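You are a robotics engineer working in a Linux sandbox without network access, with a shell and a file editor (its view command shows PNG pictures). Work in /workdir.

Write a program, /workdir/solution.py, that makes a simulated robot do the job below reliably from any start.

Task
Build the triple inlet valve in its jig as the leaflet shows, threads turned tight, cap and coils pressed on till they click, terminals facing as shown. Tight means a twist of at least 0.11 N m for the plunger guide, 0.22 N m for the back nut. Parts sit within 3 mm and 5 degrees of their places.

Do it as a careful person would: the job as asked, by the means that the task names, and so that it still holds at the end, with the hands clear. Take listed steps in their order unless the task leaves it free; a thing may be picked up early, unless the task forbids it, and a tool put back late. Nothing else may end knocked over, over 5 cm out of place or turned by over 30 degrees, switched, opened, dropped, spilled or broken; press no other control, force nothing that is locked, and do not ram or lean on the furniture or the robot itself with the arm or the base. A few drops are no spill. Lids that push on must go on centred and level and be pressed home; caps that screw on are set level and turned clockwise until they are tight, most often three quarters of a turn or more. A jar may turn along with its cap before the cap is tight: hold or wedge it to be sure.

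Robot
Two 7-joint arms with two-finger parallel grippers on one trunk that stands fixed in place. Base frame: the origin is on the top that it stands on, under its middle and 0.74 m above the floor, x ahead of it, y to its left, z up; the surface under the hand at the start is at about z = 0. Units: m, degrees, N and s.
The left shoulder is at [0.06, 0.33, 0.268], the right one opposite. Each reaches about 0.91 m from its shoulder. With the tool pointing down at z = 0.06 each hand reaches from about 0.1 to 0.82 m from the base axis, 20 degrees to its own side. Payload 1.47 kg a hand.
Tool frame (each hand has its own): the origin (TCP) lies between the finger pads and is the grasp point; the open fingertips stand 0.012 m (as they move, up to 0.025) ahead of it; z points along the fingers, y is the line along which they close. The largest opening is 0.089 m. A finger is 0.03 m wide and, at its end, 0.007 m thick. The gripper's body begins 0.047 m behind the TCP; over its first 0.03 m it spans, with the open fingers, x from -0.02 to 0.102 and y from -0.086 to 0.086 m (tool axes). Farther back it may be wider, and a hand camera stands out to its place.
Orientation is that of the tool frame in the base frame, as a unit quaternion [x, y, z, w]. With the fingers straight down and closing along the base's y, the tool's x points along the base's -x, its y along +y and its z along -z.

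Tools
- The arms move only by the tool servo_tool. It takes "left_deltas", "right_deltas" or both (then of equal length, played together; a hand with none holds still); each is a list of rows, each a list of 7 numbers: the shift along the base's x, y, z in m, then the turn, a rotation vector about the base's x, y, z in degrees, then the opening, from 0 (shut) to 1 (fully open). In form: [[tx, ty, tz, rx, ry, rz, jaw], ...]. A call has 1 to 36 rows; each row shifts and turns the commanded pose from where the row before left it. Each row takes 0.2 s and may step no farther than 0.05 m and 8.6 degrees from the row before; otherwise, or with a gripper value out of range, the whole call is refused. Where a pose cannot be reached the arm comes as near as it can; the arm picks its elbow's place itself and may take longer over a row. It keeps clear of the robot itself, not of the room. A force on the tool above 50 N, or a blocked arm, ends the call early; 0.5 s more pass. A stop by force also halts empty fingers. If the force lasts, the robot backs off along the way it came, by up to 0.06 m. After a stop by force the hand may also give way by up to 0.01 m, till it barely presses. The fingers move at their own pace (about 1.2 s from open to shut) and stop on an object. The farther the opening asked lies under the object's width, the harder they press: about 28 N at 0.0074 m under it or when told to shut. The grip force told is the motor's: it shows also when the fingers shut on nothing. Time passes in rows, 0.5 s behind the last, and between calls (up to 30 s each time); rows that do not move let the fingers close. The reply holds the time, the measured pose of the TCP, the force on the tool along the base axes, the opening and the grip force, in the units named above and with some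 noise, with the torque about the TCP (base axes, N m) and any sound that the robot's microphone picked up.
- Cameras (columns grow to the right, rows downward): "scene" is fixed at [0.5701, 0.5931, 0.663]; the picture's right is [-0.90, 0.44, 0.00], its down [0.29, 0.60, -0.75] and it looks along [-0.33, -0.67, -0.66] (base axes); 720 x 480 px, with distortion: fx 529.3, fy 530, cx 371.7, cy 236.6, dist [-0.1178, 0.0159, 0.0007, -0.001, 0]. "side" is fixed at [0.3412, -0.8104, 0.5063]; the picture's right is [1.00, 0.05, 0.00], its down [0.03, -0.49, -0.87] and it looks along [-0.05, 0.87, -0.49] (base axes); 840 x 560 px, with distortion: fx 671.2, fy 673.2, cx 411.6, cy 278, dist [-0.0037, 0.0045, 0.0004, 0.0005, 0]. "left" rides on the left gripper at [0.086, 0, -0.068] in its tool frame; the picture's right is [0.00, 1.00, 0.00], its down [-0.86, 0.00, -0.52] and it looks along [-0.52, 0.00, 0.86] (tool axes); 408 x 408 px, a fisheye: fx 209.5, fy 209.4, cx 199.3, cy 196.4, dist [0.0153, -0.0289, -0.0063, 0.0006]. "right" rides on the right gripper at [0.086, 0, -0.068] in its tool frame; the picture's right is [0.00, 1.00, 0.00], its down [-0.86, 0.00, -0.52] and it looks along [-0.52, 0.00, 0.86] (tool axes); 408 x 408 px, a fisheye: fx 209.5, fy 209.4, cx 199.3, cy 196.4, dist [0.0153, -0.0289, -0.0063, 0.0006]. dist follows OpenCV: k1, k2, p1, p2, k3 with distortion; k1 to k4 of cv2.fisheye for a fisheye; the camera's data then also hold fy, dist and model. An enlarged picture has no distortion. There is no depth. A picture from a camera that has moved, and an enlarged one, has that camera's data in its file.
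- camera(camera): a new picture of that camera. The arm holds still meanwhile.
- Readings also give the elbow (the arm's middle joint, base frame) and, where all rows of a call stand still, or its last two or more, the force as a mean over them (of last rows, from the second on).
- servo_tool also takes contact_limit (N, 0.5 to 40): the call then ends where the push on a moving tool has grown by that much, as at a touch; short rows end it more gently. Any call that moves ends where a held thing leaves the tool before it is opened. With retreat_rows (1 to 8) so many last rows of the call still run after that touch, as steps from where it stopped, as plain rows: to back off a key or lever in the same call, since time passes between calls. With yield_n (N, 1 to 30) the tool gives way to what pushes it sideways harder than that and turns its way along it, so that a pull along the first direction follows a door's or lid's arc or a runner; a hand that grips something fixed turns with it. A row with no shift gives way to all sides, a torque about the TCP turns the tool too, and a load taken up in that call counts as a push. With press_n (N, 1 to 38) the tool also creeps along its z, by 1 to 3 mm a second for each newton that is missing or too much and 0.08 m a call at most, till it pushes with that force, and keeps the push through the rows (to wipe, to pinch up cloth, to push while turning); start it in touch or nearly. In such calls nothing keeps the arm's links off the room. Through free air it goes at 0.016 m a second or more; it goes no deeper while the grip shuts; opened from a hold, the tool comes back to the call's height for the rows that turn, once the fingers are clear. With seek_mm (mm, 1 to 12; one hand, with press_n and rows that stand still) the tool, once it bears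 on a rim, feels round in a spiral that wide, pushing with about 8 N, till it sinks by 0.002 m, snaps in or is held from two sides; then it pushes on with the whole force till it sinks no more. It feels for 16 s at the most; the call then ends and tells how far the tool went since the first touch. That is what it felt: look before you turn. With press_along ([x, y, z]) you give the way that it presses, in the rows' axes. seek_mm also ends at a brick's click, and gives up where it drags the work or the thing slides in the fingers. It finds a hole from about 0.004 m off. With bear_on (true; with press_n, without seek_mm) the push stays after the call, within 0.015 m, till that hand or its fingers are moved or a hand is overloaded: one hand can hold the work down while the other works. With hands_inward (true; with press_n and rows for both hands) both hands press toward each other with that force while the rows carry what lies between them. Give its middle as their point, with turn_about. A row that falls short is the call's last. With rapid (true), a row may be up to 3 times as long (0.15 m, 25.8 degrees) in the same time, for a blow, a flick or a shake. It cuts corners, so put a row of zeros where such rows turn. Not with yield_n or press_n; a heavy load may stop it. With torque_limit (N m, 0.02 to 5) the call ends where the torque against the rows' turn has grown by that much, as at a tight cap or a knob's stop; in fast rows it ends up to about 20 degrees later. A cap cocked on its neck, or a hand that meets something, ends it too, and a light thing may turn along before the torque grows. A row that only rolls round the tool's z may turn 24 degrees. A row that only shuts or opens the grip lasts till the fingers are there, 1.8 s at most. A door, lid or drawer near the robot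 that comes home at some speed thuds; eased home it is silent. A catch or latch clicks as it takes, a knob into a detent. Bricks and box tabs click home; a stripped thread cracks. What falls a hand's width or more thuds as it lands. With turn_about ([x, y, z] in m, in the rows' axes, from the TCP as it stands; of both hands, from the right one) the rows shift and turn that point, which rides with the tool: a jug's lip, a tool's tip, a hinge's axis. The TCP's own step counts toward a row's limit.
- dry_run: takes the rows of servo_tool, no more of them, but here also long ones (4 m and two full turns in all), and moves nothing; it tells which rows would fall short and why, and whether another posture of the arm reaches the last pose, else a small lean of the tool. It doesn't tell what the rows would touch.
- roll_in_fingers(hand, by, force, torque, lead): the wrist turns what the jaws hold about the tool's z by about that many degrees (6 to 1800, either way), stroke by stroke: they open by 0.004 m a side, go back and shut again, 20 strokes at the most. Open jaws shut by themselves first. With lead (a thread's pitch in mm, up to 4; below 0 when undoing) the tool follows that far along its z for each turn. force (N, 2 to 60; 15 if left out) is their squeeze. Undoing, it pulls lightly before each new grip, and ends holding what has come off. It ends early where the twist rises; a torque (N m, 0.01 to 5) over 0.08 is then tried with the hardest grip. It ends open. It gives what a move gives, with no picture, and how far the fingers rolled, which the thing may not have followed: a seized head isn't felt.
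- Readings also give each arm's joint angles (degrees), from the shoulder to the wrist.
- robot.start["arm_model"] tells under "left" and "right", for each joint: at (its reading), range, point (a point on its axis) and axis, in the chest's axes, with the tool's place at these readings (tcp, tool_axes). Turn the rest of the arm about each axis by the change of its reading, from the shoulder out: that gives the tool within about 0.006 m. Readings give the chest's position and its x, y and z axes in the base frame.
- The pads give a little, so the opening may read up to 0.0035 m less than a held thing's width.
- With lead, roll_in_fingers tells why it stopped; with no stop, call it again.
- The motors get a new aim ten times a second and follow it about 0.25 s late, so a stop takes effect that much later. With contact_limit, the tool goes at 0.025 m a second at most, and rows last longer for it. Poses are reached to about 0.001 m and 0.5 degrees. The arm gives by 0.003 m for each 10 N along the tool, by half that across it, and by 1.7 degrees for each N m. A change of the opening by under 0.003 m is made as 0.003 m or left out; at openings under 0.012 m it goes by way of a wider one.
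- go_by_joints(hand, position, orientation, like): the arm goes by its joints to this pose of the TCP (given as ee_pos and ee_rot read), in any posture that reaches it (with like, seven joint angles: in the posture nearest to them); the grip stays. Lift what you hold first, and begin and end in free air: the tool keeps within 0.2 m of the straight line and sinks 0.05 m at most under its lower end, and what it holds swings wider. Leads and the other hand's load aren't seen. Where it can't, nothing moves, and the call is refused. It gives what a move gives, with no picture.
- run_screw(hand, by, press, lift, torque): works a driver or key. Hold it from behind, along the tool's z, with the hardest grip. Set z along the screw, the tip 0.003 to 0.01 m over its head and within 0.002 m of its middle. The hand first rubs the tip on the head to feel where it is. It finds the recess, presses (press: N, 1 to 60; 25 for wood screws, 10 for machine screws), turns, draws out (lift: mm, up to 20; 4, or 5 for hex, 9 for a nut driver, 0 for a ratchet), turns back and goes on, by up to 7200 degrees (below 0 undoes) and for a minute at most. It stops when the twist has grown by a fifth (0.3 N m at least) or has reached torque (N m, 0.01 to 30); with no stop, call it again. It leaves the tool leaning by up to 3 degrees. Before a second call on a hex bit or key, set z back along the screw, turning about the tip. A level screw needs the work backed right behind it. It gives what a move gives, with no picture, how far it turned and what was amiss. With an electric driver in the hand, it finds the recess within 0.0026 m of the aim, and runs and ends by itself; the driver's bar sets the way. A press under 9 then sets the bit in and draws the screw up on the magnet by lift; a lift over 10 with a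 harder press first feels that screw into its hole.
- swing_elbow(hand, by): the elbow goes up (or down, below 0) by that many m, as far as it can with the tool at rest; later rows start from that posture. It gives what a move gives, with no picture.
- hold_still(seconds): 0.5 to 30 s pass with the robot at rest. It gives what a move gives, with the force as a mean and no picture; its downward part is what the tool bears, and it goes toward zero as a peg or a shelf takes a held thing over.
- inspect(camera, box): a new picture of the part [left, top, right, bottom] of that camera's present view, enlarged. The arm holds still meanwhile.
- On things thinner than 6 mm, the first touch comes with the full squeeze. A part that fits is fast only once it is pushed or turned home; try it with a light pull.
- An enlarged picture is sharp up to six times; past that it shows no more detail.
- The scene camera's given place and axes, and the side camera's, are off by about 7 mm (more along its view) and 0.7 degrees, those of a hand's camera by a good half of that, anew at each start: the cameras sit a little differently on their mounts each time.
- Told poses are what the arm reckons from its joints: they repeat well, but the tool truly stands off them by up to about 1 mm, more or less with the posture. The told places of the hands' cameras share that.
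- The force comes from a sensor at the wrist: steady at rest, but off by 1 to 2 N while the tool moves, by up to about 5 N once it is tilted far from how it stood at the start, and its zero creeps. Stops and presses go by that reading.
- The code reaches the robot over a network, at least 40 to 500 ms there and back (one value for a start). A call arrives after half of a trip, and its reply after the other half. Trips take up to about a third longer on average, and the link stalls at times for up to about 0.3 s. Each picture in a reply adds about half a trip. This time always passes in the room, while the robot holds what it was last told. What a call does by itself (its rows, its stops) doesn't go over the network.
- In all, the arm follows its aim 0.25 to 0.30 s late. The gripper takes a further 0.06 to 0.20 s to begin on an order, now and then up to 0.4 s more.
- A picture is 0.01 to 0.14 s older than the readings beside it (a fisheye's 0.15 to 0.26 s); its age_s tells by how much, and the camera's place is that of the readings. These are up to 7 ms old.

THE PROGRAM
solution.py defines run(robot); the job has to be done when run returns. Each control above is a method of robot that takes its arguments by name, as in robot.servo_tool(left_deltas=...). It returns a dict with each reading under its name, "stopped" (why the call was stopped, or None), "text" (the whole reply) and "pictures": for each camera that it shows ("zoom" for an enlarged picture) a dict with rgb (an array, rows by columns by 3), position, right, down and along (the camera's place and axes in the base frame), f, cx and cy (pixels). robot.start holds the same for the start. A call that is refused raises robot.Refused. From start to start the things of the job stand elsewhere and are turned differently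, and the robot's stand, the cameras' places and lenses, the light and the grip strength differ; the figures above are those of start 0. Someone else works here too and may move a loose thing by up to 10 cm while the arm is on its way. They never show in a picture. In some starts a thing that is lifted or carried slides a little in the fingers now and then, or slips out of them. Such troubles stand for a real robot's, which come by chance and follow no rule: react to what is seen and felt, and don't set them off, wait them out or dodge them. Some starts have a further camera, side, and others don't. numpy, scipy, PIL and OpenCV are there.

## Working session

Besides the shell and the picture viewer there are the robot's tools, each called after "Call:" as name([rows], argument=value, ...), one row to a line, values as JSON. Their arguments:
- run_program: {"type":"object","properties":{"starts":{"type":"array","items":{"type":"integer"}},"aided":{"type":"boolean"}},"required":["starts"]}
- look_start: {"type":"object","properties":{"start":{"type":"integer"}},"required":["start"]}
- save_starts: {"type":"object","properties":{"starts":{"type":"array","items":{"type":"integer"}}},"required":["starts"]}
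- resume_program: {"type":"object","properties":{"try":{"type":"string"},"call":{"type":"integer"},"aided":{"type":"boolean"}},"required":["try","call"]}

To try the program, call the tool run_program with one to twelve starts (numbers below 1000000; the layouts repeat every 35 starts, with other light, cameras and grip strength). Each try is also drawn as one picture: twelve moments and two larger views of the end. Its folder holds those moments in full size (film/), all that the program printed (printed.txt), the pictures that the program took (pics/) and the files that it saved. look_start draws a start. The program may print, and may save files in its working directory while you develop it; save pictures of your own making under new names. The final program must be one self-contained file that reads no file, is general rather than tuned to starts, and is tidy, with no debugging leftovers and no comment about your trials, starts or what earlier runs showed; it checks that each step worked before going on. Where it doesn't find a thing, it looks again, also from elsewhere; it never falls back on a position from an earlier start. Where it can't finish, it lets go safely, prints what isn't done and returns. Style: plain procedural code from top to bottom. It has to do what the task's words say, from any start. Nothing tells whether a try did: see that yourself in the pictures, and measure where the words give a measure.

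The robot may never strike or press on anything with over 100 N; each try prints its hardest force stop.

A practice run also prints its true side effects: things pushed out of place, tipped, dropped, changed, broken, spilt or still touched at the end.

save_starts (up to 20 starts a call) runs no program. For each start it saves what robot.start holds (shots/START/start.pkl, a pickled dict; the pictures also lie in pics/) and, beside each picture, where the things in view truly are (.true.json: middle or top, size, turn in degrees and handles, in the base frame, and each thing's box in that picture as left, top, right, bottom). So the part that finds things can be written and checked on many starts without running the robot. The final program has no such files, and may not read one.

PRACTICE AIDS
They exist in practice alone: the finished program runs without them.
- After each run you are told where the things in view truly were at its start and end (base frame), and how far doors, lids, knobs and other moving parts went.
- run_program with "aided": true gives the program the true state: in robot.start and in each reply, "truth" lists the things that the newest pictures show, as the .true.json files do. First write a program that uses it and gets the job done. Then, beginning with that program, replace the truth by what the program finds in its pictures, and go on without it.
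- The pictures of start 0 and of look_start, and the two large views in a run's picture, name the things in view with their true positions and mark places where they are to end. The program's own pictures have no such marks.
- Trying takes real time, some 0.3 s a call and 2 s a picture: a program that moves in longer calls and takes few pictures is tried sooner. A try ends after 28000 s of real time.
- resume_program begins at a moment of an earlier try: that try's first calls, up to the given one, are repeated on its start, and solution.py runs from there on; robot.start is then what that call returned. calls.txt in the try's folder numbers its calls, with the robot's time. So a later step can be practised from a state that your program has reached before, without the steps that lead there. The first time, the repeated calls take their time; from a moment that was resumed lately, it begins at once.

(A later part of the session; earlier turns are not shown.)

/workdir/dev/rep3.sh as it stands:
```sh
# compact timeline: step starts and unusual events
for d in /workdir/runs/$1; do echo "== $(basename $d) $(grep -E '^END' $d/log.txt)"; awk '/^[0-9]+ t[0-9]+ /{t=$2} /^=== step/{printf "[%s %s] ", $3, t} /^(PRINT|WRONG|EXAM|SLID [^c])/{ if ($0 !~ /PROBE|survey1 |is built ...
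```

```bash
cd /workdir; cat src/h_grip* src/e_map*; cat dev/mk.py | head -80
```

```text
# ---------------------------------------------------------------- choosing a grip

def grip_at(span, width, tip, across=None, x=0.0, give=9.0):
    """span: the heights between which the pads touch; tip: the height of the fingertips; across: the way the jaws
    close, None if any way round will do; give: how far under the width they are told to close."""
    return dict(line=np.array([(x, 0, z) for z in np.arange(*span, 0.5)]), width=width, tip=tip, across=across, give=give)


def end_grip(length):
    return grip_at((length / 2 - 2, length / 2 + 2), length, 0, (0, 0, 1))


# The first grip of each kind is the one to mount it with; the others only serve to move it.
GRIPS = {
    'body': [grip_at((24, 44), 29.8, 28, (0, 1, 0), INLET), grip_at((46, 61), 25.2, 46.5, None, INLET)],
    'bracket': [grip_at((0, 9), 36, 2.2, (1, 0, 0))],
    'nut': [grip_at((0, 9.3), 37.4, 2.5), end_grip(9.3)],
    'limiter': [grip_at((1, 10), 18, 5.5), end_grip(11)],
    'filter': [grip_at((2, 14), 18, 8), end_grip(23), grip_at((15, 23), 3, 16, (0, 1, 0))],
    'cap': [grip_at((0, 17), 31, 7), end_grip(18)],
    'diaphragm': [grip_at((5.5, 13), 13, 7.5, give=3), grip_at((0.5, 5), 18.1, 1.5, give=3), end_grip(13)],
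    'plunger': [grip_at((1, 21), 8, 10), grip_at((22, 29.6), 5, 22.5)],
    'guide': [grip_at((19, 46), 12.9, 23), grip_at((1, 17), 30.6, 4), end_grip(48)],
    'coil': [grip_at((0, 26.5), 31, 11, (0, 1, 0)), end_grip(26.5)]
            + [grip_at((2, 25), 41.5, 11, (x, 0.87, 0), give=19) for x in (0.5, -0.5)],
}


def grasps(thing, grips, leans, shifts):
    """Tool poses that have room to take the thing, each as deep as it can be, with a cost and its grip."""
    P, model, found = thing['pose'], MODELS[thing['kind']], []
    for order, grip in enumerate(grips):
        line, tip, shape = apply(P, grip['line']), tip_ahead(grip['width']), hand_points(grip['width'], grip['width'] + 8)
        pads, wide = np.vstack(hand_points(grip['width'] + 3)), hand_points(grip['width'], grip['width'] + 16)
        across = P[:3, :3] @ grip['across'] if grip['across'] else np.cross(P[:3, 2], UP)
        headings = np.degrees(np.arctan2(across[1], across[0])) + np.array([90, 270] if abs(across[2]) < 0.3 else [])
        if abs(P[2, 2]) > 0.9 and not grip['across']:
            headings = np.arange(0, 360, 10) + DICE.uniform(0, 10)
        deepest = line.mean(0) - UP * (grip['line'][:, 2].mean() - grip['tip'] if P[2, 2] > 0.9 else 10)
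        for heading, lean, shift in itertools.product(headings, leans, shifts):
            R = down(heading, lean)
            lowest = pose(deepest + shift * turn(z=heading)[:, 0] - tip * R[:, 2], R)
            for rise in np.arange(max(0.0, 0.01 - spare_room(lowest, shape)), 22, 1.0):
                T = above(lowest, rise)
                q = apply(inverse(T), line)
                touch = 0.5 * ((abs(q[:, 0]) < 13.5) & (q[:, 2] < tip)).sum()
                if touch > 3.4 and not colour_at(model, apply(inverse(P) @ T, pads)).any() and has_room(T, shape):
                    found.append((order + (not has_room(T, wide)) + abs(lean) / 40 + abs(shift) / 6 + 6 / touch + rise / 10, T, grip))
                    break
    return found


def strain(hand, T):
    """How awkward a tool pose is for the arm."""
    bearing, distance, _, twist, _ = stance(hand, T)
    inward = -turn(z=bearing)[:, 0] @ T[:3, 2]
    return (((distance - 400) / 200) ** 2 + (twist / 120) ** 2 + (bearing / 110) ** 2 + 3 * inward ** 2 + 6 * max(0, inward - 0.3)
            + (max(0, 25 - column_gap(T)) + max(0, 225 - distance) + max(0, 205 - stance(other(hand), T)[1])) / 10)


def endings(hand, held, goals, sweep=(0,)):
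    """The goals that this hold can serve and the tool's pose at each, the easiest first.
    The hand must have room there when it is turned by each angle of sweep, and a little to spare while it is empty."""
    width, spare, found = held['grip']['width'] + 2, 2 * (held is not ARM[hand]['held']), []
    shape = hand_points(width + spare, width + spare + 14 * (len(sweep) > 1))
    ends = np.reshape(goals, (-1, 4, 4)) @ inverse(held['in_hand'])
    lowest = (ends[:, 2, :3] @ shape[0].T).min(1) + ends[:, 2, 3] + 2.4 - spare
    for k in np.flatnonzero((abs(ends[:, 2, 1]) < 0.1) & (ends[:, 2, 2] < -0.22) & (lowest > 1.2)):
        turned = [above(ends[k], 2.4 - spare) @ pose((0, 0, 0), turn(z=angle)) for angle in sweep]
        if all(comfortable(hand, E) and has_room(E, shape) for E in turned):
            found.append((strain(hand, ends[k]) + 2 * k / len(goals) * (norm((goals[0] - goals[-1])[:, 3]) > 10), goals[k], ends[k]))
    return [(goal, end) for _, goal, end in sorted(found, key=lambda e: e[0])]


def can_reach(hand, T, width, refused):
    """Asks whether the arm can come down to a tool pose with this opening, unless it has refused one much like it."""
    traits, hover = np.r_[stance(hand, T), min(column_gap(T), 25)], hover_over(T, width)
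    if (norm(hover - T) < 35 or len(refused) > 60 or any((abs(traits - known) < (8, 15, 50, 30, 6, 4)).all() for known in refused)
            or any((abs(traits[:5] - known) < (5, 15, 15, 80, 6)).all() for known in ARM[hand]['failed'])):
        return False
    park(other(hand))
    if way_to(hand, hover, [above(T, CLEAR), T], width):
        return True
    refused.append(traits)
    return False


def goal_for(hand, held, goals, sweep, refused):
    return next((goal for goal, end in endings(hand, held, goals, sweep) if can_reach(hand, end, held['grip']['width'], refused)), None)


def plan(thing, options, goals, sweep=(0,)):
    """Chooses a hand and one of the grasps that can serve a goal; after a setback it is readier to try another."""
    picks = [(cost + strain(hand, T) + ((norm(goals[0][:2, 3] - SHOULDER[hand]) - 400) / 200) ** 2
              + DICE.uniform(0, LINK['setbacks']), hand, T, grip)
             for cost, T, grip in options for hand in HANDS if comfortable(hand, T)]
    refused = dict(left=[], right=[])
    for _, hand, T, grip in sorted(picks, key=lambda p: p[0]):
        if thing['pose'][2, 2] < -0.9 and not LOOKS[thing['kind']]['spin']:
            thing['pose'] = resting(thing['kind'], down(np.degrees(np.arctan2(-T[1, 2], -T[0, 2]))), middle_of(thing))
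        held = dict(kind=thing['kind'], in_hand=inverse(T) @ thing['pose'], grip=grip, share=0.0, home=thing['pose'])
        if (endings(hand, held, goals, sweep) and can_reach(hand, T, grip['width'] + 8, refused[hand])
                and goal_for(hand, held, goals, sweep, refused[hand]) is not None):
            return hand, held
    return None, None


def free_spots(near):
    """Places on the mat with room all round, the handiest first."""
    ground, jig = GROUND[::2, ::2], all_of('jig')[0]['pose'][:3, 3]
    free = MAP['tight'][::2 * CELL, ::2 * CELL] < 1
    for point in MAP['taken']:
        free &= norm((ground - point)[..., :2], axis=-1) > 20
    room = ndimage.distance_transform_edt(free) * 2 * CELL
    handy = np.min([abs(norm(ground[..., :2] - s, axis=-1) - 380) for s in SHOULDER.values()], 0)
    merit = np.minimum(room, 85) - 0.1 * handy - 0.05 * norm(ground - near, axis=-1) - 0.08 * norm(ground - jig, axis=-1)
    usable = (room > 40) & (ground[..., 0] > 120) & (handy < 200)
    spots, places = [], ground[usable][np.argsort(-merit[usable])]
    while len(places) and len(spots) < 9:
        spots.append(places[0])
        places = places[norm(places - places[0], axis=1) > 85]
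    return spots

# ---------------------------------------------------------------- room for the hand

SHOULDER = dict(left=np.array([60.0, 330.0]), right=np.array([60.0, -330.0]))
POSTS = (*SHOULDER.values(), np.array([-30.0, 0.0]))
TRAVEL_HEIGHT, HOVER, CLEAR = 330.0, 55.0, 10.0
MAP = {}  # charts of the bench, and lists of places: where things got lost, not to be used, and looked at in vain


def note_ground(pics):
    """Notes where these pictures show bare mat and where paper, and takes the mat's outline for the bench's."""
    for pic in pics:
        mat, seen = from_above(pic, AIR, 0)
        MAP['bare'] = MAP.get('bare', False) | (mat > 0.5)
        if pic['tool'] is not None:
            MAP['views'] = MAP.get('views', 0.01) + seen
            MAP['bright'] = MAP.get('bright', 0) + from_above(pic, PAPER, 0)[0]
    labels = ndimage.label(cv2.erode(cv2.morphologyEx(np.uint8(MAP['bare']), cv2.MORPH_CLOSE, disc(2)), disc(12)))[0]
    inside = np.argwhere((labels > 0) & (np.bincount(labels.ravel())[labels] > 1500))
    corners = np.vstack([inside, np.transpose(map_cells(MAP['robot'])) // CELL])[:, ::-1]
    MAP['bench'] = cv2.fillConvexPoly(np.zeros(labels.shape, np.uint8), cv2.convexHull(np.int32(corners)), 1) > 0


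def map_clutter():
    """Gives a height to all ground that is neither bare mat nor a known thing: bins with their jutting rims,
    the sloping leaflet, the walls."""
    heights = np.zeros(GROUND.shape[:2], np.float32)
    for jig in all_of('jig'):
        known = MAP['known'] = MAP.get('known', False) | (cv2.dilate(heights_of(THINGS), disc(8))[::CELL, ::CELL] > 0)
        near_robot = (GROUND[..., 0] < 60) & (abs(GROUND[..., 1]) < 450)
        taken = cv2.morphologyEx(np.uint8(~(MAP['bare'] | known | near_robot)), cv2.MORPH_OPEN, disc(2))
        depth = ndimage.distance_transform_edt(cv2.morphologyEx(taken, cv2.MORPH_CLOSE, disc(3))) * CELL
        labels, count = ndimage.label(depth > 0)
        heights = np.clip(3.5 * ndimage.maximum(depth, labels, np.arange(count + 1)), 35, 160)[labels]
        solid = np.float32(depth > 0)
        paper = (cv2.blur(solid * np.float32(MAP['bright'] / MAP['views']), (81, 81)) > 0.25 * cv2.blur(solid, (81, 81))) & (heights > 100)
        ahead = cv2.line(np.zeros((141, 141), np.float32), (70, 70), np.int32(70.5 - 70 * jig['pose'][1::-1, 0]), 1)
        slope = 2.4 * CELL * 70 * cv2.filter2D(solid * paper, -1, ahead / ahead.sum())
        rims = cv2.dilate(np.float32(heights * solid * (heights > 100) * ~paper), disc(13))
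        heights = np.maximum(solid * np.minimum(np.maximum(heights * ~paper, 20 + slope), 290), rims)
    heights[~MAP['bench']] = 1000
    MAP['clutter'] = np.float32(np.kron(heights, np.ones((CELL, CELL))))
    map_room()


def charts(heights):
    """A height map as it is, a little wider for the fingers, and generous for the rest of the hand."""
    return dict(exact=heights, tight=cv2.dilate(heights, disc(2)), loose=cv2.dilate(cv2.dilate(heights, disc(2)), disc(6)))


BOOM, UNDER_BOOM = charts(heights_of([dict(kind='boom', pose=pose())])), 82.0


def map_room(but=None):
    """Height maps of all that stands about but the mast's boom, which the fingers can reach under."""
    MAP.update(charts(np.maximum(MAP['clutter'], heights_of([t for t in THINGS if t is not but and t['kind'] != 'boom']))))


def tip_ahead(width):
    """How far the fingertips stand ahead of the TCP; they swing back as they open."""
    return np.sqrt(55 ** 2 - (width / 2 - 9) ** 2) - 29.8


def box_points(xs, ys, zs, step):
    axes = [np.linspace(a, b, int(abs(b - a) / step) + 2) for a, b in (xs, ys, zs)]
    points = np.stack(np.meshgrid(*axes, indexing='ij'), -1)
    shell = np.ones(points.shape[:3], bool)
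    shell[1:-1, 1:-1, 1:-1] = False
    return points[shell]


HAND_BODY = np.vstack([box_points(*box, 11) for box in (
    ((-26, 26), (-52, 52), (-70, -47)), ((-38, 38), (-52, 52), (-150, -70)), ((-58, -33), (-17, 17), (-118, -80)),
    ((72, 108), (-18, 18), (-97, -63)), ((37, 90), (-8, 8), (-125, -90)), ((-42, 42), (-42, 42), (-300, -150)))])


@functools.lru_cache(200)
def hand_points(width, opening=None):
    """Points of the fingers, as they close from an opening to a width, and of the rest of the hand."""
    inner, outer, tip = width / 2, (opening or width) / 2, tip_ahead(width)
    finger = np.vstack([box_points((-13.5, 13.5), (inner, outer + 7), (tip - 3, tip), 3),
                        box_points((-15.5, 15.5), (inner, outer + 7), (tip - 41, tip - 2.5), 3.5),
                        box_points((-9, 9), (outer + 7, outer + 13.5), (tip - 45, tip - 8), 4)])
    knuckle = np.vstack([box_points((-14, 14), (outer, outer + 20 + 12 * k), (tip - 53 - 11 * k, tip - 42 - 11 * k), 11)
                         for k in range(3)])
    return np.vstack([finger, finger * [1, -1, 1]]), np.vstack([knuckle, knuckle * [1, -1, 1], HAND_BODY])


def gap_under(T, points, chart):
    points = apply(T, points)
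    cells, z = map_cells(points), points[:, 2]
    return (z - np.maximum(MAP[chart][cells], BOOM[chart][cells] * (z > UNDER_BOOM))).min()


def meets_boom(T, points, chart):
    points = apply(T, points)
    return ((points[:, 2] > UNDER_BOOM + 4 * (chart == 'exact')) & (points[:, 2] < BOOM[chart][map_cells(points)])).any()


def above(T, height=HOVER):
    return shifted(T, height * UP)


def hover_over(T, width):
    """The pose that the hand comes from and goes back to: a little up, then back along the fingers as far as is free."""
    (fingers, rest), hover = hand_points(width), T
    least = min(gap_under(T, rest, 'loose'), 8)
    for farther in (above(T, CLEAR) @ pose((0, 0, -back)) for back in np.linspace(0, HOVER - CLEAR, 10)):
        if meets_boom(farther, fingers, 'tight') or gap_under(farther, rest, 'loose') < least:
            break
        hover = farther
    return hover


def spare_room(T, shape):
    """How much lower the hand could go; under 0, how much higher it would have to be."""
    return min(gap_under(T, shape[0], 'tight') - 1.2, gap_under(T, shape[1], 'loose') - 8)


def has_room(T, shape):
    return spare_room(T, shape) > 0


def down(heading, lean=0.0):
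    """The tool's rotation with its camera towards heading; a positive lean raises the camera's side."""
    return turn(z=heading) @ turn(x=180) @ turn(y=lean)


def stance(hand, T):
    """A tool pose as the wrist's bearing and distance from the shoulder, the TCP's height, twist and lean."""
    out = apply(T, (0, 0, -240))[:2] - SHOULDER[hand]
    bearing = np.degrees(np.arctan2(out[1], out[0]))
    twist = wrap(np.degrees(np.arctan2(T[1, 1], T[0, 1])) + 90 - bearing)
    return np.array([bearing, norm(out), T[2, 3], twist, np.degrees(np.arctan2(T[2, 0], -T[2, 2]))])


def from_stance(hand, values):
    bearing, distance, height, twist, lean = values
    R = down(bearing + twist, lean)
    return pose(np.r_[SHOULDER[hand] + distance * turn(z=bearing)[:2, 0] + 240 * R[:2, 2], height], R)


def column_gap(T):
    """Roughly how much nearer to an arm's column the robot would let the gripper come."""
    out = min((T[:2, 3] - column for column in SHOULDER.values()), key=norm)
    return norm(out) - 95 - 42 * (unit(out) @ T[:2, 1]) ** 4


def comfortable(hand, T):
    """Whether a pose suits the arm. Fingers that point too far outward would fold the wrist backwards."""
    bearing, distance, _, twist, _ = stance(hand, T)
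    return (abs(bearing) < 150 and 175 < distance < 740 and abs(twist) < 163 and turn(z=bearing)[:, 0] @ T[:3, 2] < 0.15 + distance / 1300
            and column_gap(T) > -8 and stance(other(hand), T)[1] > 135)


def route(hand, start, goal, points, wound=0.0):
    """Waypoints that swing round the shoulder, lifted to clear whatever lies below; None if walled in.
    wound is the twist that the wrist's own joint tells at the start."""
    a, b = stance(hand, start), stance(hand, goal)
    if min(abs(a[3]), abs(wound)) > 110:
        a[3] = wound + wrap(a[3] - wound)
    length = max(np.radians(abs(b[0] - a[0])) * max(a[1], b[1]), norm(goal[:2, 3] - start[:2, 3]),
                 2.5 * abs(b[3] + b[0] - a[3] - a[0]), 3.5 * abs(b[4] - a[4]))
    if length < 4:
        return [goal]
    count = int(length / 20) + 2
    way = [start] + [from_stance(hand, a + (b - a) * k / count) for k in range(1, count)] + [goal]
    heights = np.array([T[2, 3] + max(0.0, min(22, length) - gap_under(T, points, 'loose' if length > 12 else 'tight'))
                        for T in way])
    heights = ndimage.maximum_filter1d(heights, 3)
    heights = np.max([h - 20 * abs(np.arange(count + 1) - k) for k, h in enumerate(heights)], 0)
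    way = [shifted(T, UP * (h - T[2, 3])) for T, h in zip(way, heights)]
    climbs = [shifted(T, UP * rise) for T, h in ((start, heights[0]), (goal, heights[-1])) for rise in np.arange(15, h - T[2, 3], 15)]
    ceiling = np.clip(max(start[2, 3], goal[2, 3]), TRAVEL_HEIGHT, 450) + 1
    if heights.max() > ceiling or any(meets_boom(T, points, 'exact') for T in way + climbs):
        return None
    return way + [goal]

# usage: mk.py [stop=N] [from=RUNDIR:step] [extra.py]
import sys,glob,ast
s=''.join(open(f).read() for f in sorted(glob.glob('/workdir/src/[a-z]_*.py')))+open('/workdir/dev/harness.py').read()
for a in sys.argv[1:]:
    if a.startswith('stop='): s+="DEV['stop']=%d\n"%int(a[5:])
    elif a.startswith('from='):
        r,n=a[5:].split(':'); c,st=open(sorted(glob.glob(f'/workdir/runs/{r}*'))[0]+f'/state_{n}.txt').read().split(' ',1); s+="DEV['state']=%r\n"%st; print('resume at call',c)
    else: s+=open(a).read()
ast.parse(s); open('/workdir/solution.py','w').write(s); print(len(s))
```

```bash
cd /workdir; cat src/f_arm*; cat dev/harness.py | head -120; ls runs | tail -12; ls dev
```

```text
# ---------------------------------------------------------------- moving and looking

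HANDS = ('left', 'right')
SIDE_OF = dict(left=1, right=-1)
FULL_OPENING = 88.7
ARM = dict(left={}, right={})  # the newest readings, the opening asked, the camera's mount and the thing held
LINK = {}


class Setback(Exception):
    """A step did not go as planned; the job looks again and goes on from what it finds."""


def note(reply):
    """Keeps the readings. The aim is the commanded pose, drawn only part of the way to each measured one."""
    for hand in HANDS:
        ARM[hand].update(pose=pose(1000 * np.array(reply[hand + '_ee_pos']),
                                   Rotation.from_quat(reply[hand + '_ee_rot']).as_matrix()),
                         width=1000 * reply[hand + '_gripper_width'], grip=reply[hand + '_gripper_force'],
                         elbow=1000 * np.array(reply[hand + '_elbow']), joints=reply[hand + '_joint angles'])
        measured, aim = ARM[hand]['pose'], ARM[hand].get('aim', pose())
        miss = measured[:3, 3] - aim[:3, 3]
        ARM[hand]['aim'] = shifted(measured, -0.7 * miss * (norm(miss) < 1.6 and not reply.get('stopped')))
    LINK['time'] = reply['time']
    heard = str(reply.get('heard'))
    LINK['clicked'] = (LINK['clicked'] or 'snap' in heard or 'click' in heard) and 'pop' not in heard
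    return reply


def told_eye(picture):
    axes = Rotation.from_matrix(np.column_stack([picture[k] for k in ('right', 'down', 'along')])).as_matrix()
    return pose(1000 * np.array(picture['position']), axes)


def straightened(shot):
    """A whole picture of any camera, without its lens's distortion."""
    lens = np.array([[shot['f'], 0, shot['cx']], [0, shot['fy'], shot['cy']], [0, 0, 1]])
    if shot['model'] == 'fisheye':
        f, rgb = 120.0, cv2.fisheye.undistortImage(shot['rgb'], lens, shot['dist'], Knew=np.c_[np.eye(3, 2) * 120, lens[:, 2]])
    else:
        f, rgb = shot['f'], cv2.undistort(shot['rgb'], lens, shot['dist'])
    return dict(rgb=rgb, f=f, centre=lens[:2, 2], eye=told_eye(shot), tool=None)


def connect(robot):
    LINK.update(robot=robot, clicked=False, setbacks=0)
    note(robot.start)
    for hand, arm in ARM.items():
        lens = robot.start['pictures'][hand]
        arm.update(lens=lens, mount=inverse(arm['pose']) @ told_eye(lens), calibrated=False, jaw=FULL_OPENING, held=None,
                   failed=[])
    THINGS[:] = [dict(kind=kind, pose=pose(), score=1.0, loose=False) for kind in ('mast', 'boom')] + [
        dict(kind='column', pose=pose((*SHOULDER[hand], 0)), score=1.0, loose=False) for hand in HANDS]
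    MAP.clear()
    MAP.update(lost=[], taken=[], empty=[])
    MAP['robot'] = np.vstack([apply(arm['pose'], HAND_BODY * 1.25) for arm in ARM.values()])
    note_ground([straightened(shot) for shot in robot.start['pictures'].values()])
    map_clutter()


def rows_along(hand, way, step, twist):
    rows, last = [], ARM[hand]['aim']
    for T in way:
        shift, spin = T[:3, 3] - last[:3, 3], turn_of(T[:3, :3] @ last[:3, :3].T)
        count = int(np.ceil(max(norm(shift) / step, norm(spin) / twist) - 1e-4))
        if count:
            rows += [[*map(float, shift / count / 1000), *map(float, spin / count), ARM[hand]['jaw'] / FULL_OPENING]] * count
            last = T
    return rows


def still(hand, count):
    return [[0.0] * 6 + [ARM[hand]['jaw'] / FULL_OPENING]] * count


def play(hand, rows, **options):
    for k in range(0, len(rows), 36):
        reply = LINK['robot'].servo_tool(**{hand + '_deltas': rows[k:k + 36]}, **options)
        aim = ARM[hand]['aim'] = shifted(ARM[hand]['aim'], 1000 * np.sum(rows[k:k + 36], 0)[:3])
        note(reply)
        if 'out of reach' in reply['text'] and norm((aim - ARM[hand]['pose'])[:3, 3]) > 2.5:
            reply = dict(reply, stopped='it fell short')
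        if reply['stopped']:
            break
    return reply


def move(hand, way, step=30.0, rest=1, **options):
    return play(hand, rows_along(hand, way, step, 8) + still(hand, rest), **options)


def set_opening(hand, width):
    ARM[hand]['jaw'] = float(np.clip(width, 0, FULL_OPENING))
    for _ in range(3):
        if not play(hand, still(hand, 2))['stopped']:
            break


def bulk(hand, width=None):
    """All points that travel with the tool, with the fingers as they are or this far apart."""
    held = ARM[hand]['held']
    fingers, rest = hand_points(width or max(ARM[hand]['width'], ARM[hand]['jaw']))
    load = [apply(held['in_hand'], MODELS[held['kind']]['rough'])] if held else []
    return np.vstack([fingers[::3], rest] + load)


def raised(hand, T):
    return above(T, max(0.0, 15 - gap_under(T, bulk(hand), 'loose')))


def draw_up(hand):
    here = ARM[hand]['pose']
    return move(hand, [above(here, CLEAR), hover_over(here, ARM[hand]['width'])], step=15, rest=0)


def way_round(hand, stops, width=None):
    """A way through these poses that the room allows, or None."""
    way, points, wound = [ARM[hand]['pose']], bulk(hand, width), SIDE_OF[hand] * ARM[hand]['joints'][6]
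    for stop in stops:
        leg = route(hand, way[-1], stop, points, wound * (len(way) == 1))
        if leg is None:
            return None
        way += leg
    return way


def sidesteps(hand, T):
    """The stops that a way may make next to one of its ends: none, one farther from the robot, one drawn in, one swung ahead."""
    out = min((T[:3, 3] * (1, 1, 0) - (*post, 0) for post in POSTS), key=norm)
    bearing, distance, _, twist, _ = stance(hand, T)
    return [[], [raised(hand, shifted(T, 90 * unit(out)))], [from_stance(hand, (bearing, 215, TRAVEL_HEIGHT, twist / 2, 0))],
            [from_stance(hand, (bearing / 3, min(distance, 450), TRAVEL_HEIGHT, twist, 0))]]


def objection(hand, way, width=None):
    """Asks the robot whether the arm can follow these waypoints from where it stands; gives '' if it can."""
    bends = [0.0] + [norm(a[:3, 3] - 2 * b[:3, 3] + c[:3, 3]) + 9 * (k % 3 == 0)
                     for k, (a, b, c) in enumerate(zip(way, way[1:], way[2:]))] + [1e9]
    rows = rows_along(hand, [way[k] for k in sorted(np.argsort(bends[-len(way):])[-30:])], 1000, 120)
    rows = [row[:6] + [min(width / FULL_OPENING, 1.0)] if width else row for row in rows]
    try:
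        text = LINK['robot'].dry_run(**{hand + '_deltas': rows[:36]})['text'] if rows else ''
    except LINK['robot'].Refused as refusal:
        return str(refusal)
    return text if 'fall short' in text else ''


def way_to(hand, goal, then=(), width=None):
    """The simplest way that the room allows and the arm can follow, going on to the poses of then; or None."""
    leaving, coming = sidesteps(hand, ARM[hand]['pose']), sidesteps(hand, goal)
    for i, j in ((0, 0), (1, 0), (0, 1), (1, 1), (2, 2), (1, 2), (2, 1), (3, 0), (3, 1)):
        way = way_round(hand, leaving[i] + coming[j] + [goal], width)
        why_not = objection(hand, way + list(then), width) if way else 'no room'
        if not why_not:
            return way
        if then and 'no clear posture' in why_not:
            break
    return None


def follow(hand, way, rest):
    """Goes along a way. The elbow wanders to the side meanwhile, where it would meet the robot, so it is raised again."""
    arm, stopped = ARM[hand], move(hand, way, rest=rest)['stopped']
    if stopped or norm((arm['pose'] - way[-1])[:3, 3]) > 6:
        raise Setback('the %s hand did not arrive: %s' % (hand, stopped or 'it fell short'))
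    if abs(turn(z=stance(hand, arm['pose'])[0])[:2, 1] @ (arm['elbow'][:2] - SHOULDER[hand])) > 80:
        note(LINK['robot'].swing_elbow(hand=hand, by=0.3))
        move(hand, way[-1:], rest=2)
    if arm['joints'][5] < -10 and arm['pose'][2, 2] > -0.66:
        raise Setback('the %s wrist hangs too low' % hand)


def travel(hand, goal, rest=3):
    way = way_to(hand, goal)
    if way is None:
        raise Setback('there is no free way for the %s hand' % hand)
    follow(hand, way, rest)


def park(hand):
    """Takes a hand out of the other one's way, to the outermost place that the bench has room for."""
    for bearing in SIDE_OF[hand] * np.array([45, 70, 95, 20, 0, -20]):
        spot = from_stance(hand, (bearing, 280, TRAVEL_HEIGHT, -np.clip(bearing, -45, 45), 0))
        if norm(ARM[hand]['pose'] - spot) < 8:
            return
        way = way_to(hand, spot)
        if way:
            return follow(hand, way, 0)


def right_wrist(hand):
    """Brings a wrist that has flipped over back to its usual posture, high over open bench."""
    arm = ARM[hand]
    for bearing in SIDE_OF[hand] * np.array([0, -25, 25, -50, 50]):
        spot = from_stance(hand, (bearing, 320, 260, 0, 0))
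        crowded = MAP['clutter'][::CELL, ::CELL][norm(GROUND - spot[:3, 3] * (1, 1, 0), axis=-1) < 260].max() > 180
        way = arm['joints'][5] < 0 and not crowded and way_to(hand, spot)
        if way:
            park(other(hand))
            follow(hand, way, 0)
        if way and arm['joints'][5] < 0:
            with contextlib.suppress(LINK['robot'].Refused):
                note(LINK['robot'].go_by_joints(hand=hand, position=list(spot[:3, 3] / 1000), like=[*arm['joints'][:4], 0, 70, 0],
                                                orientation=list(Rotation.from_matrix(spot[:3, :3]).as_quat())))


def other(hand):
    return HANDS[1 - HANDS.index(hand)]


def picture(hand, box, suits=('small',)):
    arm = ARM[hand]
    shot = LINK['robot'].inspect(camera=hand, box=[float(v) for v in box])['pictures']['zoom']
    return dict(rgb=shot['rgb'], f=shot['f'], centre=np.array([shot['cx'], shot['cy']]), hand=hand, tool=arm['pose'],
                eye=arm['pose'] @ arm['mount'], width=arm['width'], suits=suits)


def close_up(hand, point, half, suits=('small',)):
    """An enlarged picture that shows at least half (mm) to each side of a point."""
    lens, q = ARM[hand]['lens'], apply(inverse(ARM[hand]['pose'] @ ARM[hand]['mount']), point)
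    angle = np.arctan2(norm(q[:2]), q[2])
    radius = lens['f'] * angle * (1 + sum(k * angle ** (2 * n + 2) for n, k in enumerate(lens['dist'])))
    size = np.clip(lens['f'] * np.arctan(half / norm(q)), 30, 150)
    centre = np.clip(np.array([lens['cx'], lens['cy']]) + radius * unit(q[:2]), size, 407 - size)
    return picture(hand, np.r_[centre - size, centre + size], suits)


def tiles(hand):
    return [picture(hand, (u, v, u + 115, v + 115)) for v in (45, 140) for u in (90, 195)] + [
        picture(hand, (85, 45, 315, 275), ('large',))]


def viewpoint(hand, point, heading, lean, distance):
    """The tool pose whose camera looks straight at a point from a distance."""
    eye = pose((0, 0, 0), down(heading, lean)) @ ARM[hand]['mount']
    return pose(point - distance * eye[:3, 2] - eye[:3, 3], down(heading, lean))


def bearing_of(hand, point):
    return np.degrees(np.arctan2(*(point[:2] - SHOULDER[hand])[::-1]))



import pickle, zlib, base64, time
DEV = dict(stop=99, state=None, calls=0, n=0, t=0)
_log = open('log.txt', 'w')
def dlog(*a):
    _print(*a, file=_log, flush=True)
class Proxy:
    def __init__(self, robot):
        self.r, self.start, self.Refused = robot, robot.start, robot.Refused
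    def __getattr__(self, name):
        def call(**kw):
            DEV['calls'] += 1
            try:
                rep = getattr(self.r, name)(**kw)
            except self.Refused as e:
                dlog(DEV['calls'], name, 'REFUSED', e); raise
            DEV['t'] = rep.get('time', DEV['t'])
            if name == 'inspect': DEV['truth'] = rep.get('truth') or []
            hand = kw.get('hand') or ('left' if 'left_deltas' in kw else 'right')
            opts = {k: v for k, v in kw.items() if 'deltas' not in k and k != 'box'}
            if name == 'dry_run':
                dlog(DEV['calls'], name, hand, rep['text'].replace(' hand would fall short','')[:250].replace('\n', ' '))
            elif name != 'inspect':
                extra = [l for l in rep['text'].split('\n') if not l.startswith(('left_', 'right_', 'chest', 'time', 'left joints', 'right joints'))]
                dlog(DEV['calls'], 't%.0f' % DEV['t'], name[:5], hand[0], len(kw.get(hand + '_deltas', [])), ' '.join('%s=%s'%(k[:5],v) for k,v in opts.items() if k not in ('hand','press_along')), '[%.1f %.1f %.1f]'%tuple(np.array(rep[hand + '_ee_pos']) * 1000), 'F %.0f %.0f %.1f'%tuple(rep[hand + '_contact_force']), 'w%.1f g%.0f' % (rep[hand + '_gripper_width'] * 1000, rep[hand + '_gripper_force']), 'j %.0f %.0f %.0f' % tuple(rep[hand + '_joint angles'][4:]), ' '.join(extra).replace('the force on the tool changed by as much as was asked','TOUCH').split('; the commanded')[0][:200], 'HEARD %r' % rep['heard'] if 'heard' in rep else '')
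            return rep
        return call
_connect,_take_step,_find_things,_run,_sight_seat,_lower_onto,_has_slid,_locate,_print=connect,take_step,find_things,run,sight_seat,lower_onto,has_slid,locate,print
ALL=list(STEPS)
def print(*a,**k):
    dlog('PRINT','c%d'%DEV['calls'],*a); DEV['last']=a
def connect(robot):
    robot = Proxy(robot)
    if not DEV['state']:
        return _connect(robot)
    s = pickle.loads(zlib.decompress(base64.b85decode(DEV['state'])))
    LINK.update(robot=robot,clicked=False,setbacks=0,time=0); THINGS[:] = s['things']; MAP.update(s['map']); DEV['calls'] = s['calls']
    for h in HANDS: ARM[h].update(dict(failed=[]),**s['arm'][h])
    for t in THINGS: t.setdefault('done',True)
    map_clutter(); STEPS[:]=ALL[s['n']:DEV['stop']]
def run(robot):
    STEPS[:]=ALL[:DEV['stop']]
    try: _run(robot)
    except Exception:
        import traceback; tb=traceback.format_exc(); dlog(tb); print('CRASH',' '.join(tb.split('\n')[-5:])[-330:])
    _print(*DEV['last'])
    import resource; dlog('END t%.0f cpu %.0f mem %.0f'%(DEV['t'],time.process_time(),resource.getrusage(0).ru_maxrss/1000))
def take_step(kind,spot):
    n=ALL.index((kind,spot))
    if ARM['left']['calibrated'] and DEV.get('saved')!=n: dev_state(n); DEV['saved']=n
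    if DEV['t']>DEV.get('limit',3300): raise RuntimeError('ABORT time')
    if LINK['setbacks']>=5:
        if kind=='body': raise RuntimeError('ABORT body')
        return print('SKIP',kind)
    _take_step(kind,spot)
def find_things(pics,kinds):
    _find_things(pics,kinds)
    if kinds!=['jig','body']: dev_survey(pics,kinds)
_survey=survey
def survey(around,reach):
    if reach>500:
        DEV['whole']=DEV.get('whole',0)+1
        if DEV['whole']>3: raise RuntimeError('ABORT surveys')
    pics=_survey(around,reach)
    if ARM['left']['calibrated']: dev_survey(pics,[])
    return pics
def locate(*a,**k):
    r=_locate(*a,**k); DEV.setdefault('scores',[]).append(r[0])
    if 'call' in a[1] and a[1]['suits']==('small',): dlog('   locate',a[0],'%.2f'%r[0])
    return r
def sight_seat(thing,*a):
    DEV['scores']=[]
    try: r=_sight_seat(thing,*a)
    except Setback: dlog('SEAT',thing['kind'],'x rise none score %.2f'%max(DEV['scores']+[0])); raise
    dlog('SEAT',thing['kind'],thing['hand'],'rise %.1f%s%s score %.2f'%(r[2,3]-thing['pose'][2,3],'/%.0fdeg'%wrap(yaw_of(r)-yaw_of(thing['pose'])) if thing['kind'] in('coil','bracket') else '','!'*(len(DEV['scores'])//4-1),max(DEV['scores']))); return r
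def lower_onto(hand,base,*a):
    h=ARM[hand]['held']; _lower_onto(hand,base,*a); dlog('LOWER',h['kind'][:4].ljust(4,'s'),hand,'foot %.1f'%(inverse(base['pose'])@ARM[hand]['pose']@h['in_hand'])[2,3])
def has_slid(hand):
    b=ARM[hand]['held']['in_hand']; r=_has_slid(hand)
    if r: n=ARM[hand]['held']['in_hand']; m=MODELS[ARM[hand]['held']['kind']]['middle']; dlog('SLID',ARM[hand]['held']['kind'],(apply(n,m)-apply(b,m)).round(1),turn_of(n@inverse(b)).round(1))
    return r
_plan=plan
def plan(thing,options,goals,sweep=(0,)):
    t0=time.process_time(); r=_plan(thing,options,goals,sweep)
    if r[0]: dlog('PLAN',thing['kind'],middle_of(thing).round(),'up %.2f'%thing['pose'][2,2],r[0],'w',r[1]['grip']['width'],stance(r[0],thing['pose']@inverse(r[1]['in_hand'])).round(),'gap %.0f'%column_gap(thing['pose']@inverse(r[1]['in_hand'])),'-> up %.2f'%goals[0][2,2],'cpu %.1f'%(time.process_time()-t0))
    elif options: dlog('PLAN',thing['kind'],'none of',len(options),'x',len(goals),'cpu %.1f'%(time.process_time()-t0))
    return r
def dev_state(n):
    arm = {h: dict(a, lens={k: v for k, v in a['lens'].items() if k != 'rgb'}) for h, a in ARM.items()}
    m = {k: MAP[k] for k in ('bare', 'known', 'bench', 'robot', 'lost', 'taken', 'empty')}; m['views'] = np.ones_like(MAP['views']); m['bright'] = np.round(MAP['bright'] / MAP['views'] * 3) / 3
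    open('state_%d.txt' % n, 'w').write('%d %s' % (DEV['calls'], base64.b85encode(zlib.compress(pickle.dumps(dict(things=THINGS, map=m, arm=arm, n=n, calls=DEV['calls'])))).decode()))
    dlog('=== step', n, ALL[n], 'call', DEV['calls'], 'cpu %.0f' % time.process_time())
def _slim(p):
    return {k: v for k, v in p.items() if k in ('rgb', 'f', 'centre', 'hand', 'tool', 'eye', 'width', 'suits')}
def dev_survey(pics,kinds):
    DEV['n']+=1
    pickle.dump(dict(pics=[_slim(p) for p in pics], things=THINGS, map={k: MAP[k] for k in ('bare', 'bench')}), open('survey%s.pkl'%(DEV['n'] if DEV['n']>1 else ''), 'wb'), protocol=5)
    cv2.imwrite('map.png', cv2.applyColorMap(np.uint8(np.minimum(MAP['tight'], 300) ** .6 * 8.3)[::-1, ::-1], cv2.COLORMAP_TURBO))
    dlog('survey', len(pics), [(t['kind'], round(float(t['score']), 2), middle_of(t)[:2].round().tolist()) for t in THINGS[3:]])
    print('survey%d' % DEV['n'], len(pics), *missing())
_fit, _close_up = fit, close_up
def close_up(*a, **k):
    pic = _close_up(*a, **k); pic['call'] = DEV['calls']
    pickle.dump(_slim(pic), open('cu_%04d.pkl' % DEV['calls'], 'wb'))
    return pic
def fit(model, T, pics, slack, blockers=None, axes=np.eye(3), start=1.5):
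    r = _fit(model, T, pics, slack, blockers, axes, start)
    kind = [k for k, m in MODELS.items() if m is model][0]
    if 'call' in pics[0] and pics[0]['suits']==('small',):
        d = apply(r[0], model['middle']) - apply(T, model['middle'])
        dlog('   fit', pics[0]['call'], kind, 'share %.2f' % r[1], 'moved', (d @ pics[0]['tool'][:3, :3]).round(2), (turn_of(r[0] @ inverse(T)) @ pics[0]['tool'][:3, :3]).round(1), r[0][:3, 3].round(1))
        pickle.dump((pics[0]['call'], kind, r[0], r[1], [([k for k, m in MODELS.items() if m is b][0], P) for b, P in (blockers[0] if blockers else [])]), open('fits.pkl', 'ab'))
    return r


def dev_truth(thing):
    c=[t for t in DEV.get('truth',[]) if thing['kind'] in t['name'] and (thing['kind']!='plunger' or 'guide' not in t['name']) and 'centre' in t]
    tilt=np.degrees(np.arccos(np.clip(thing['pose'][2,2],-1,1))); text='%s c%d %s tilt %.0f'%(thing['kind'],DEV['calls'],middle_of(thing).round(),tilt)
    if not c: return False,text
037_start29
037_start3
037_start31
037_start32
038_start23
038_start27
038_start3
038_start34
038_start37
038_start38
038_start62
038_start69
a.png
absent.py
b.png
base.py
build.sh
cal0.py
cal1.py
cal_left0.npy
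cal_right0.npy
cu.py
e1.py
e2.py
e3.py
e4.py
e5.py
e6.py
e7.py
e8.py
e9.py
fits.py
harness.py
hole.py
hole2.py
hull.py
leaf.py
lib.py
mk.py
mos.py
pl2.py
pl3.py
pl4.py
plset.py
polar.py
prof.py
q.py
q10.py
q11.py
q12.py
q2.py
q3.py
q4.py
q5.py
q6.py
q7.py
q8.py
q9.py
rect.py
refine.py
rep.sh
rep2.sh
rep3.sh
sheet.py
show.sh
spot.py
st.py
sub.py
sv.py
t1.py
t2.py
t3.py
t4.py
t5.py
test_find.py
topview.py
tp.py
truth.py
util.py
x1.py
```

```bash
cd /workdir; sh dev/rep3.sh 038_start38 150 | tail -60
```

```text
== 038_start38 END t3315 cpu 207 mem 481
[1 t402] [2 t458] [3 t658] [4 t712] [5 t786] Eno:cap@c459 c459 the cap is not where it was seen. | c489 survey2 10 cap | Eyes:cap@c523 [6 t978] c608 t
```

```bash
cd /workdir; sh dev/rep3.sh 038_start38 3000 | tail -60; cat dev/show.sh; grep -n "SEAT\|=== step\|PRINT\|LOWER" runs/038_start38/log.txt | sed -n 18,90p | cut -c1-150
```

```text
== 038_start38 END t3315 cpu 207 mem 481
[1 t402] [2 t458] [3 t658] [4 t712] [5 t786] Eno:cap@c459 c459 the cap is not where it was seen. | c489 survey2 10 cap | Eyes:cap@c523 [6 t978] c608 the diaphragm is not in its place. | c636 survey3 10 diaphragm | Eno:diaphragm@c649 Eno:diaphragm@c667 c692 the diaphragm did not go into its place. | SLID diaphragm [-2.4 -0.1 -0.3] [0.  2.4 0. ] | c732 the diaphragm did not go into its place. | SLID diaphragm [-1.6  0.   3.7] [ 0.  -5.9 -0. ] | c768 the diaphragm did not get down to its place. | SLID diaphragm [-2.5  0.  -0.3] [ 0.  -3.5 -0. ] | c804 the diaphragm did not get down to its place. | SLID diaphragm [-2.3  0.  -0.3] [ 0.  -2.1  0. ] | c819 SKIP diaphragm | [7 t1446] [8 t1501] [9 t1560] SLID plunger [ 0.9  0.1 -0.1] [-0.   1.3 -0. ] | [10 t1617] [11 t1718] [12 t1792] Eyes:guide@c1096 c1141 the guide did not go into its place. | c1178 the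 guide did not go into its place. | c1215 the guide did not go into its place. | SLID guide [-1.5  0.1  0.8] [-0.  -2.1 -0. ] | [13 t2257] Eyes:guide@c1376 SLID guide [-0.7  0.1 -0.3] [ 0.  0. -0.] | [14 t2577] [15 t2775] [16 t2858] [17 t2922] EBAD:coil@c1727 c1788 NUDGE True | Eyes:coil@c1812 c1895 NUDGE True | Eyes:coil@c1912 c2097 the right hand did not arrive: it fell short. | c2118 the right hand did not arrive: it fell short. | c2134 CRASH   File "solution.py", line 1930, in take_step     if DEV['t']>D | 

show () 
{ 
    awk -v a=$2 -v b=$3 '{n=$1+0; if($1 ~ /^[0-9]+$/) c=n} c>=a && c<=b' runs/$1/log.txt | grep -v -E "locate|   fit" | cut -c1-${4:-200}
}
430:PRINT c459 Setback with the cap: the cap is not where it was seen.
452:PRINT c489 survey2 10 cap
536:LOWER caps right foot 56.5
537:PRINT c568 PROBE unpressed cap
552:SEAT cap right rise -0.2 score 0.89
553:=== step 6 ('diaphragm', (0, -50.0)) call 575 cpu 94
611:SEAT diaphragm x rise none score 0.50
612:PRINT c608 Setback with the diaphragm: the diaphragm is not in its place.
632:PRINT c636 survey3 10 diaphragm
688:PRINT c692 Setback with the diaphragm: the diaphragm did not go into its place.
733:PRINT c732 Setback with the diaphragm: the diaphragm did not go into its place.
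774:PRINT c768 Setback with the diaphragm: the diaphragm did not get down to its place.
815:PRINT c804 Setback with the diaphragm: the diaphragm did not get down to its place.
832:PRINT c819 SKIP diaphragm
833:=== step 7 ('diaphragm', (0, 0.0)) call 819 cpu 126
859:LOWER diap left foot 36.1
874:SEAT diaphragm left rise -0.3 score 0.78
892:SEAT diaphragm left rise -0.2 score 0.78
893:=== step 8 ('diaphragm', (0, 50.0)) call 858 cpu 127
919:LOWER diap left foot 34.5
934:SEAT diaphragm left rise 0.5 score 0.78
952:SEAT diaphragm left rise 0.8 score 0.78
953:=== step 9 ('plunger', (0, -50.0)) call 897 cpu 128
982:LOWER plun left foot 43.4
997:SEAT plunger left rise 0.3 score 0.55
998:=== step 10 ('plunger', (0, 0.0)) call 928 cpu 129
1070:LOWER plun right foot 41.4
1085:SEAT plunger right rise -1.2 score 0.62
1086:=== step 11 ('plunger', (0, 50.0)) call 999 cpu 136
1142:LOWER plun right foot 42.3
1157:SEAT plunger right rise -0.4 score 0.68
1158:=== step 12 ('guide', (0, -50.0)) call 1054 cpu 141
1258:PRINT c1141 Setback with the guide: the guide did not go into its place.
1299:PRINT c1178 Setback with the guide: the guide did not go into its place.
1340:PRINT c1215 Setback with the guide: the guide did not go into its place.
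1385:LOWER guid left foot 38.4
1400:SEAT guide left rise 5.0 score 0.70
1428:SEAT guide left rise 2.1 score 0.70
1429:=== step 13 ('guide', (0, 0.0)) call 1282 cpu 154
1615:LOWER guid left foot 37.9
1630:SEAT guide left rise 4.7 score 0.72
1658:SEAT guide left rise 1.0 score 0.73
1659:=== step 14 ('guide', (0, 50.0)) call 1483 cpu 166
1716:LOWER guid right foot 38.3
1731:SEAT guide right rise 4.5 score 0.70
1759:SEAT guide right rise 0.3 score 0.72
1760:=== step 15 ('coil', (0, -50.0)) call 1560 cpu 168
1791:LOWER coil left foot 53.9
1792:PRINT c1587 PROBE unpressed coil
1807:SEAT coil left rise 1.1/-0deg score 0.77
1829:SEAT coil left rise -0.2/0deg score 0.76
1830:=== step 16 ('coil', (0, 0.0)) call 1608 cpu 170
1862:LOWER coil right foot 53.6
1879:SEAT coil right rise -0.5/-0deg score 0.61
1880:=== step 17 ('coil', (0, 50.0)) call 1645 cpu 171
2039:PRINT c1788 NUDGE True
2148:PRINT c1895 NUDGE True
2351:PRINT c2097 Setback with the coil: the right hand did not arrive: it fell short.
2373:PRINT c2118 Setback with the coil: the right hand did not arrive: it fell short.
2402:PRINT c2134 CRASH   File "solution.py", line 1930, in take_step     if DEV['t']>DEV.get('limit',3300): raise RuntimeError('ABORT time')          
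```

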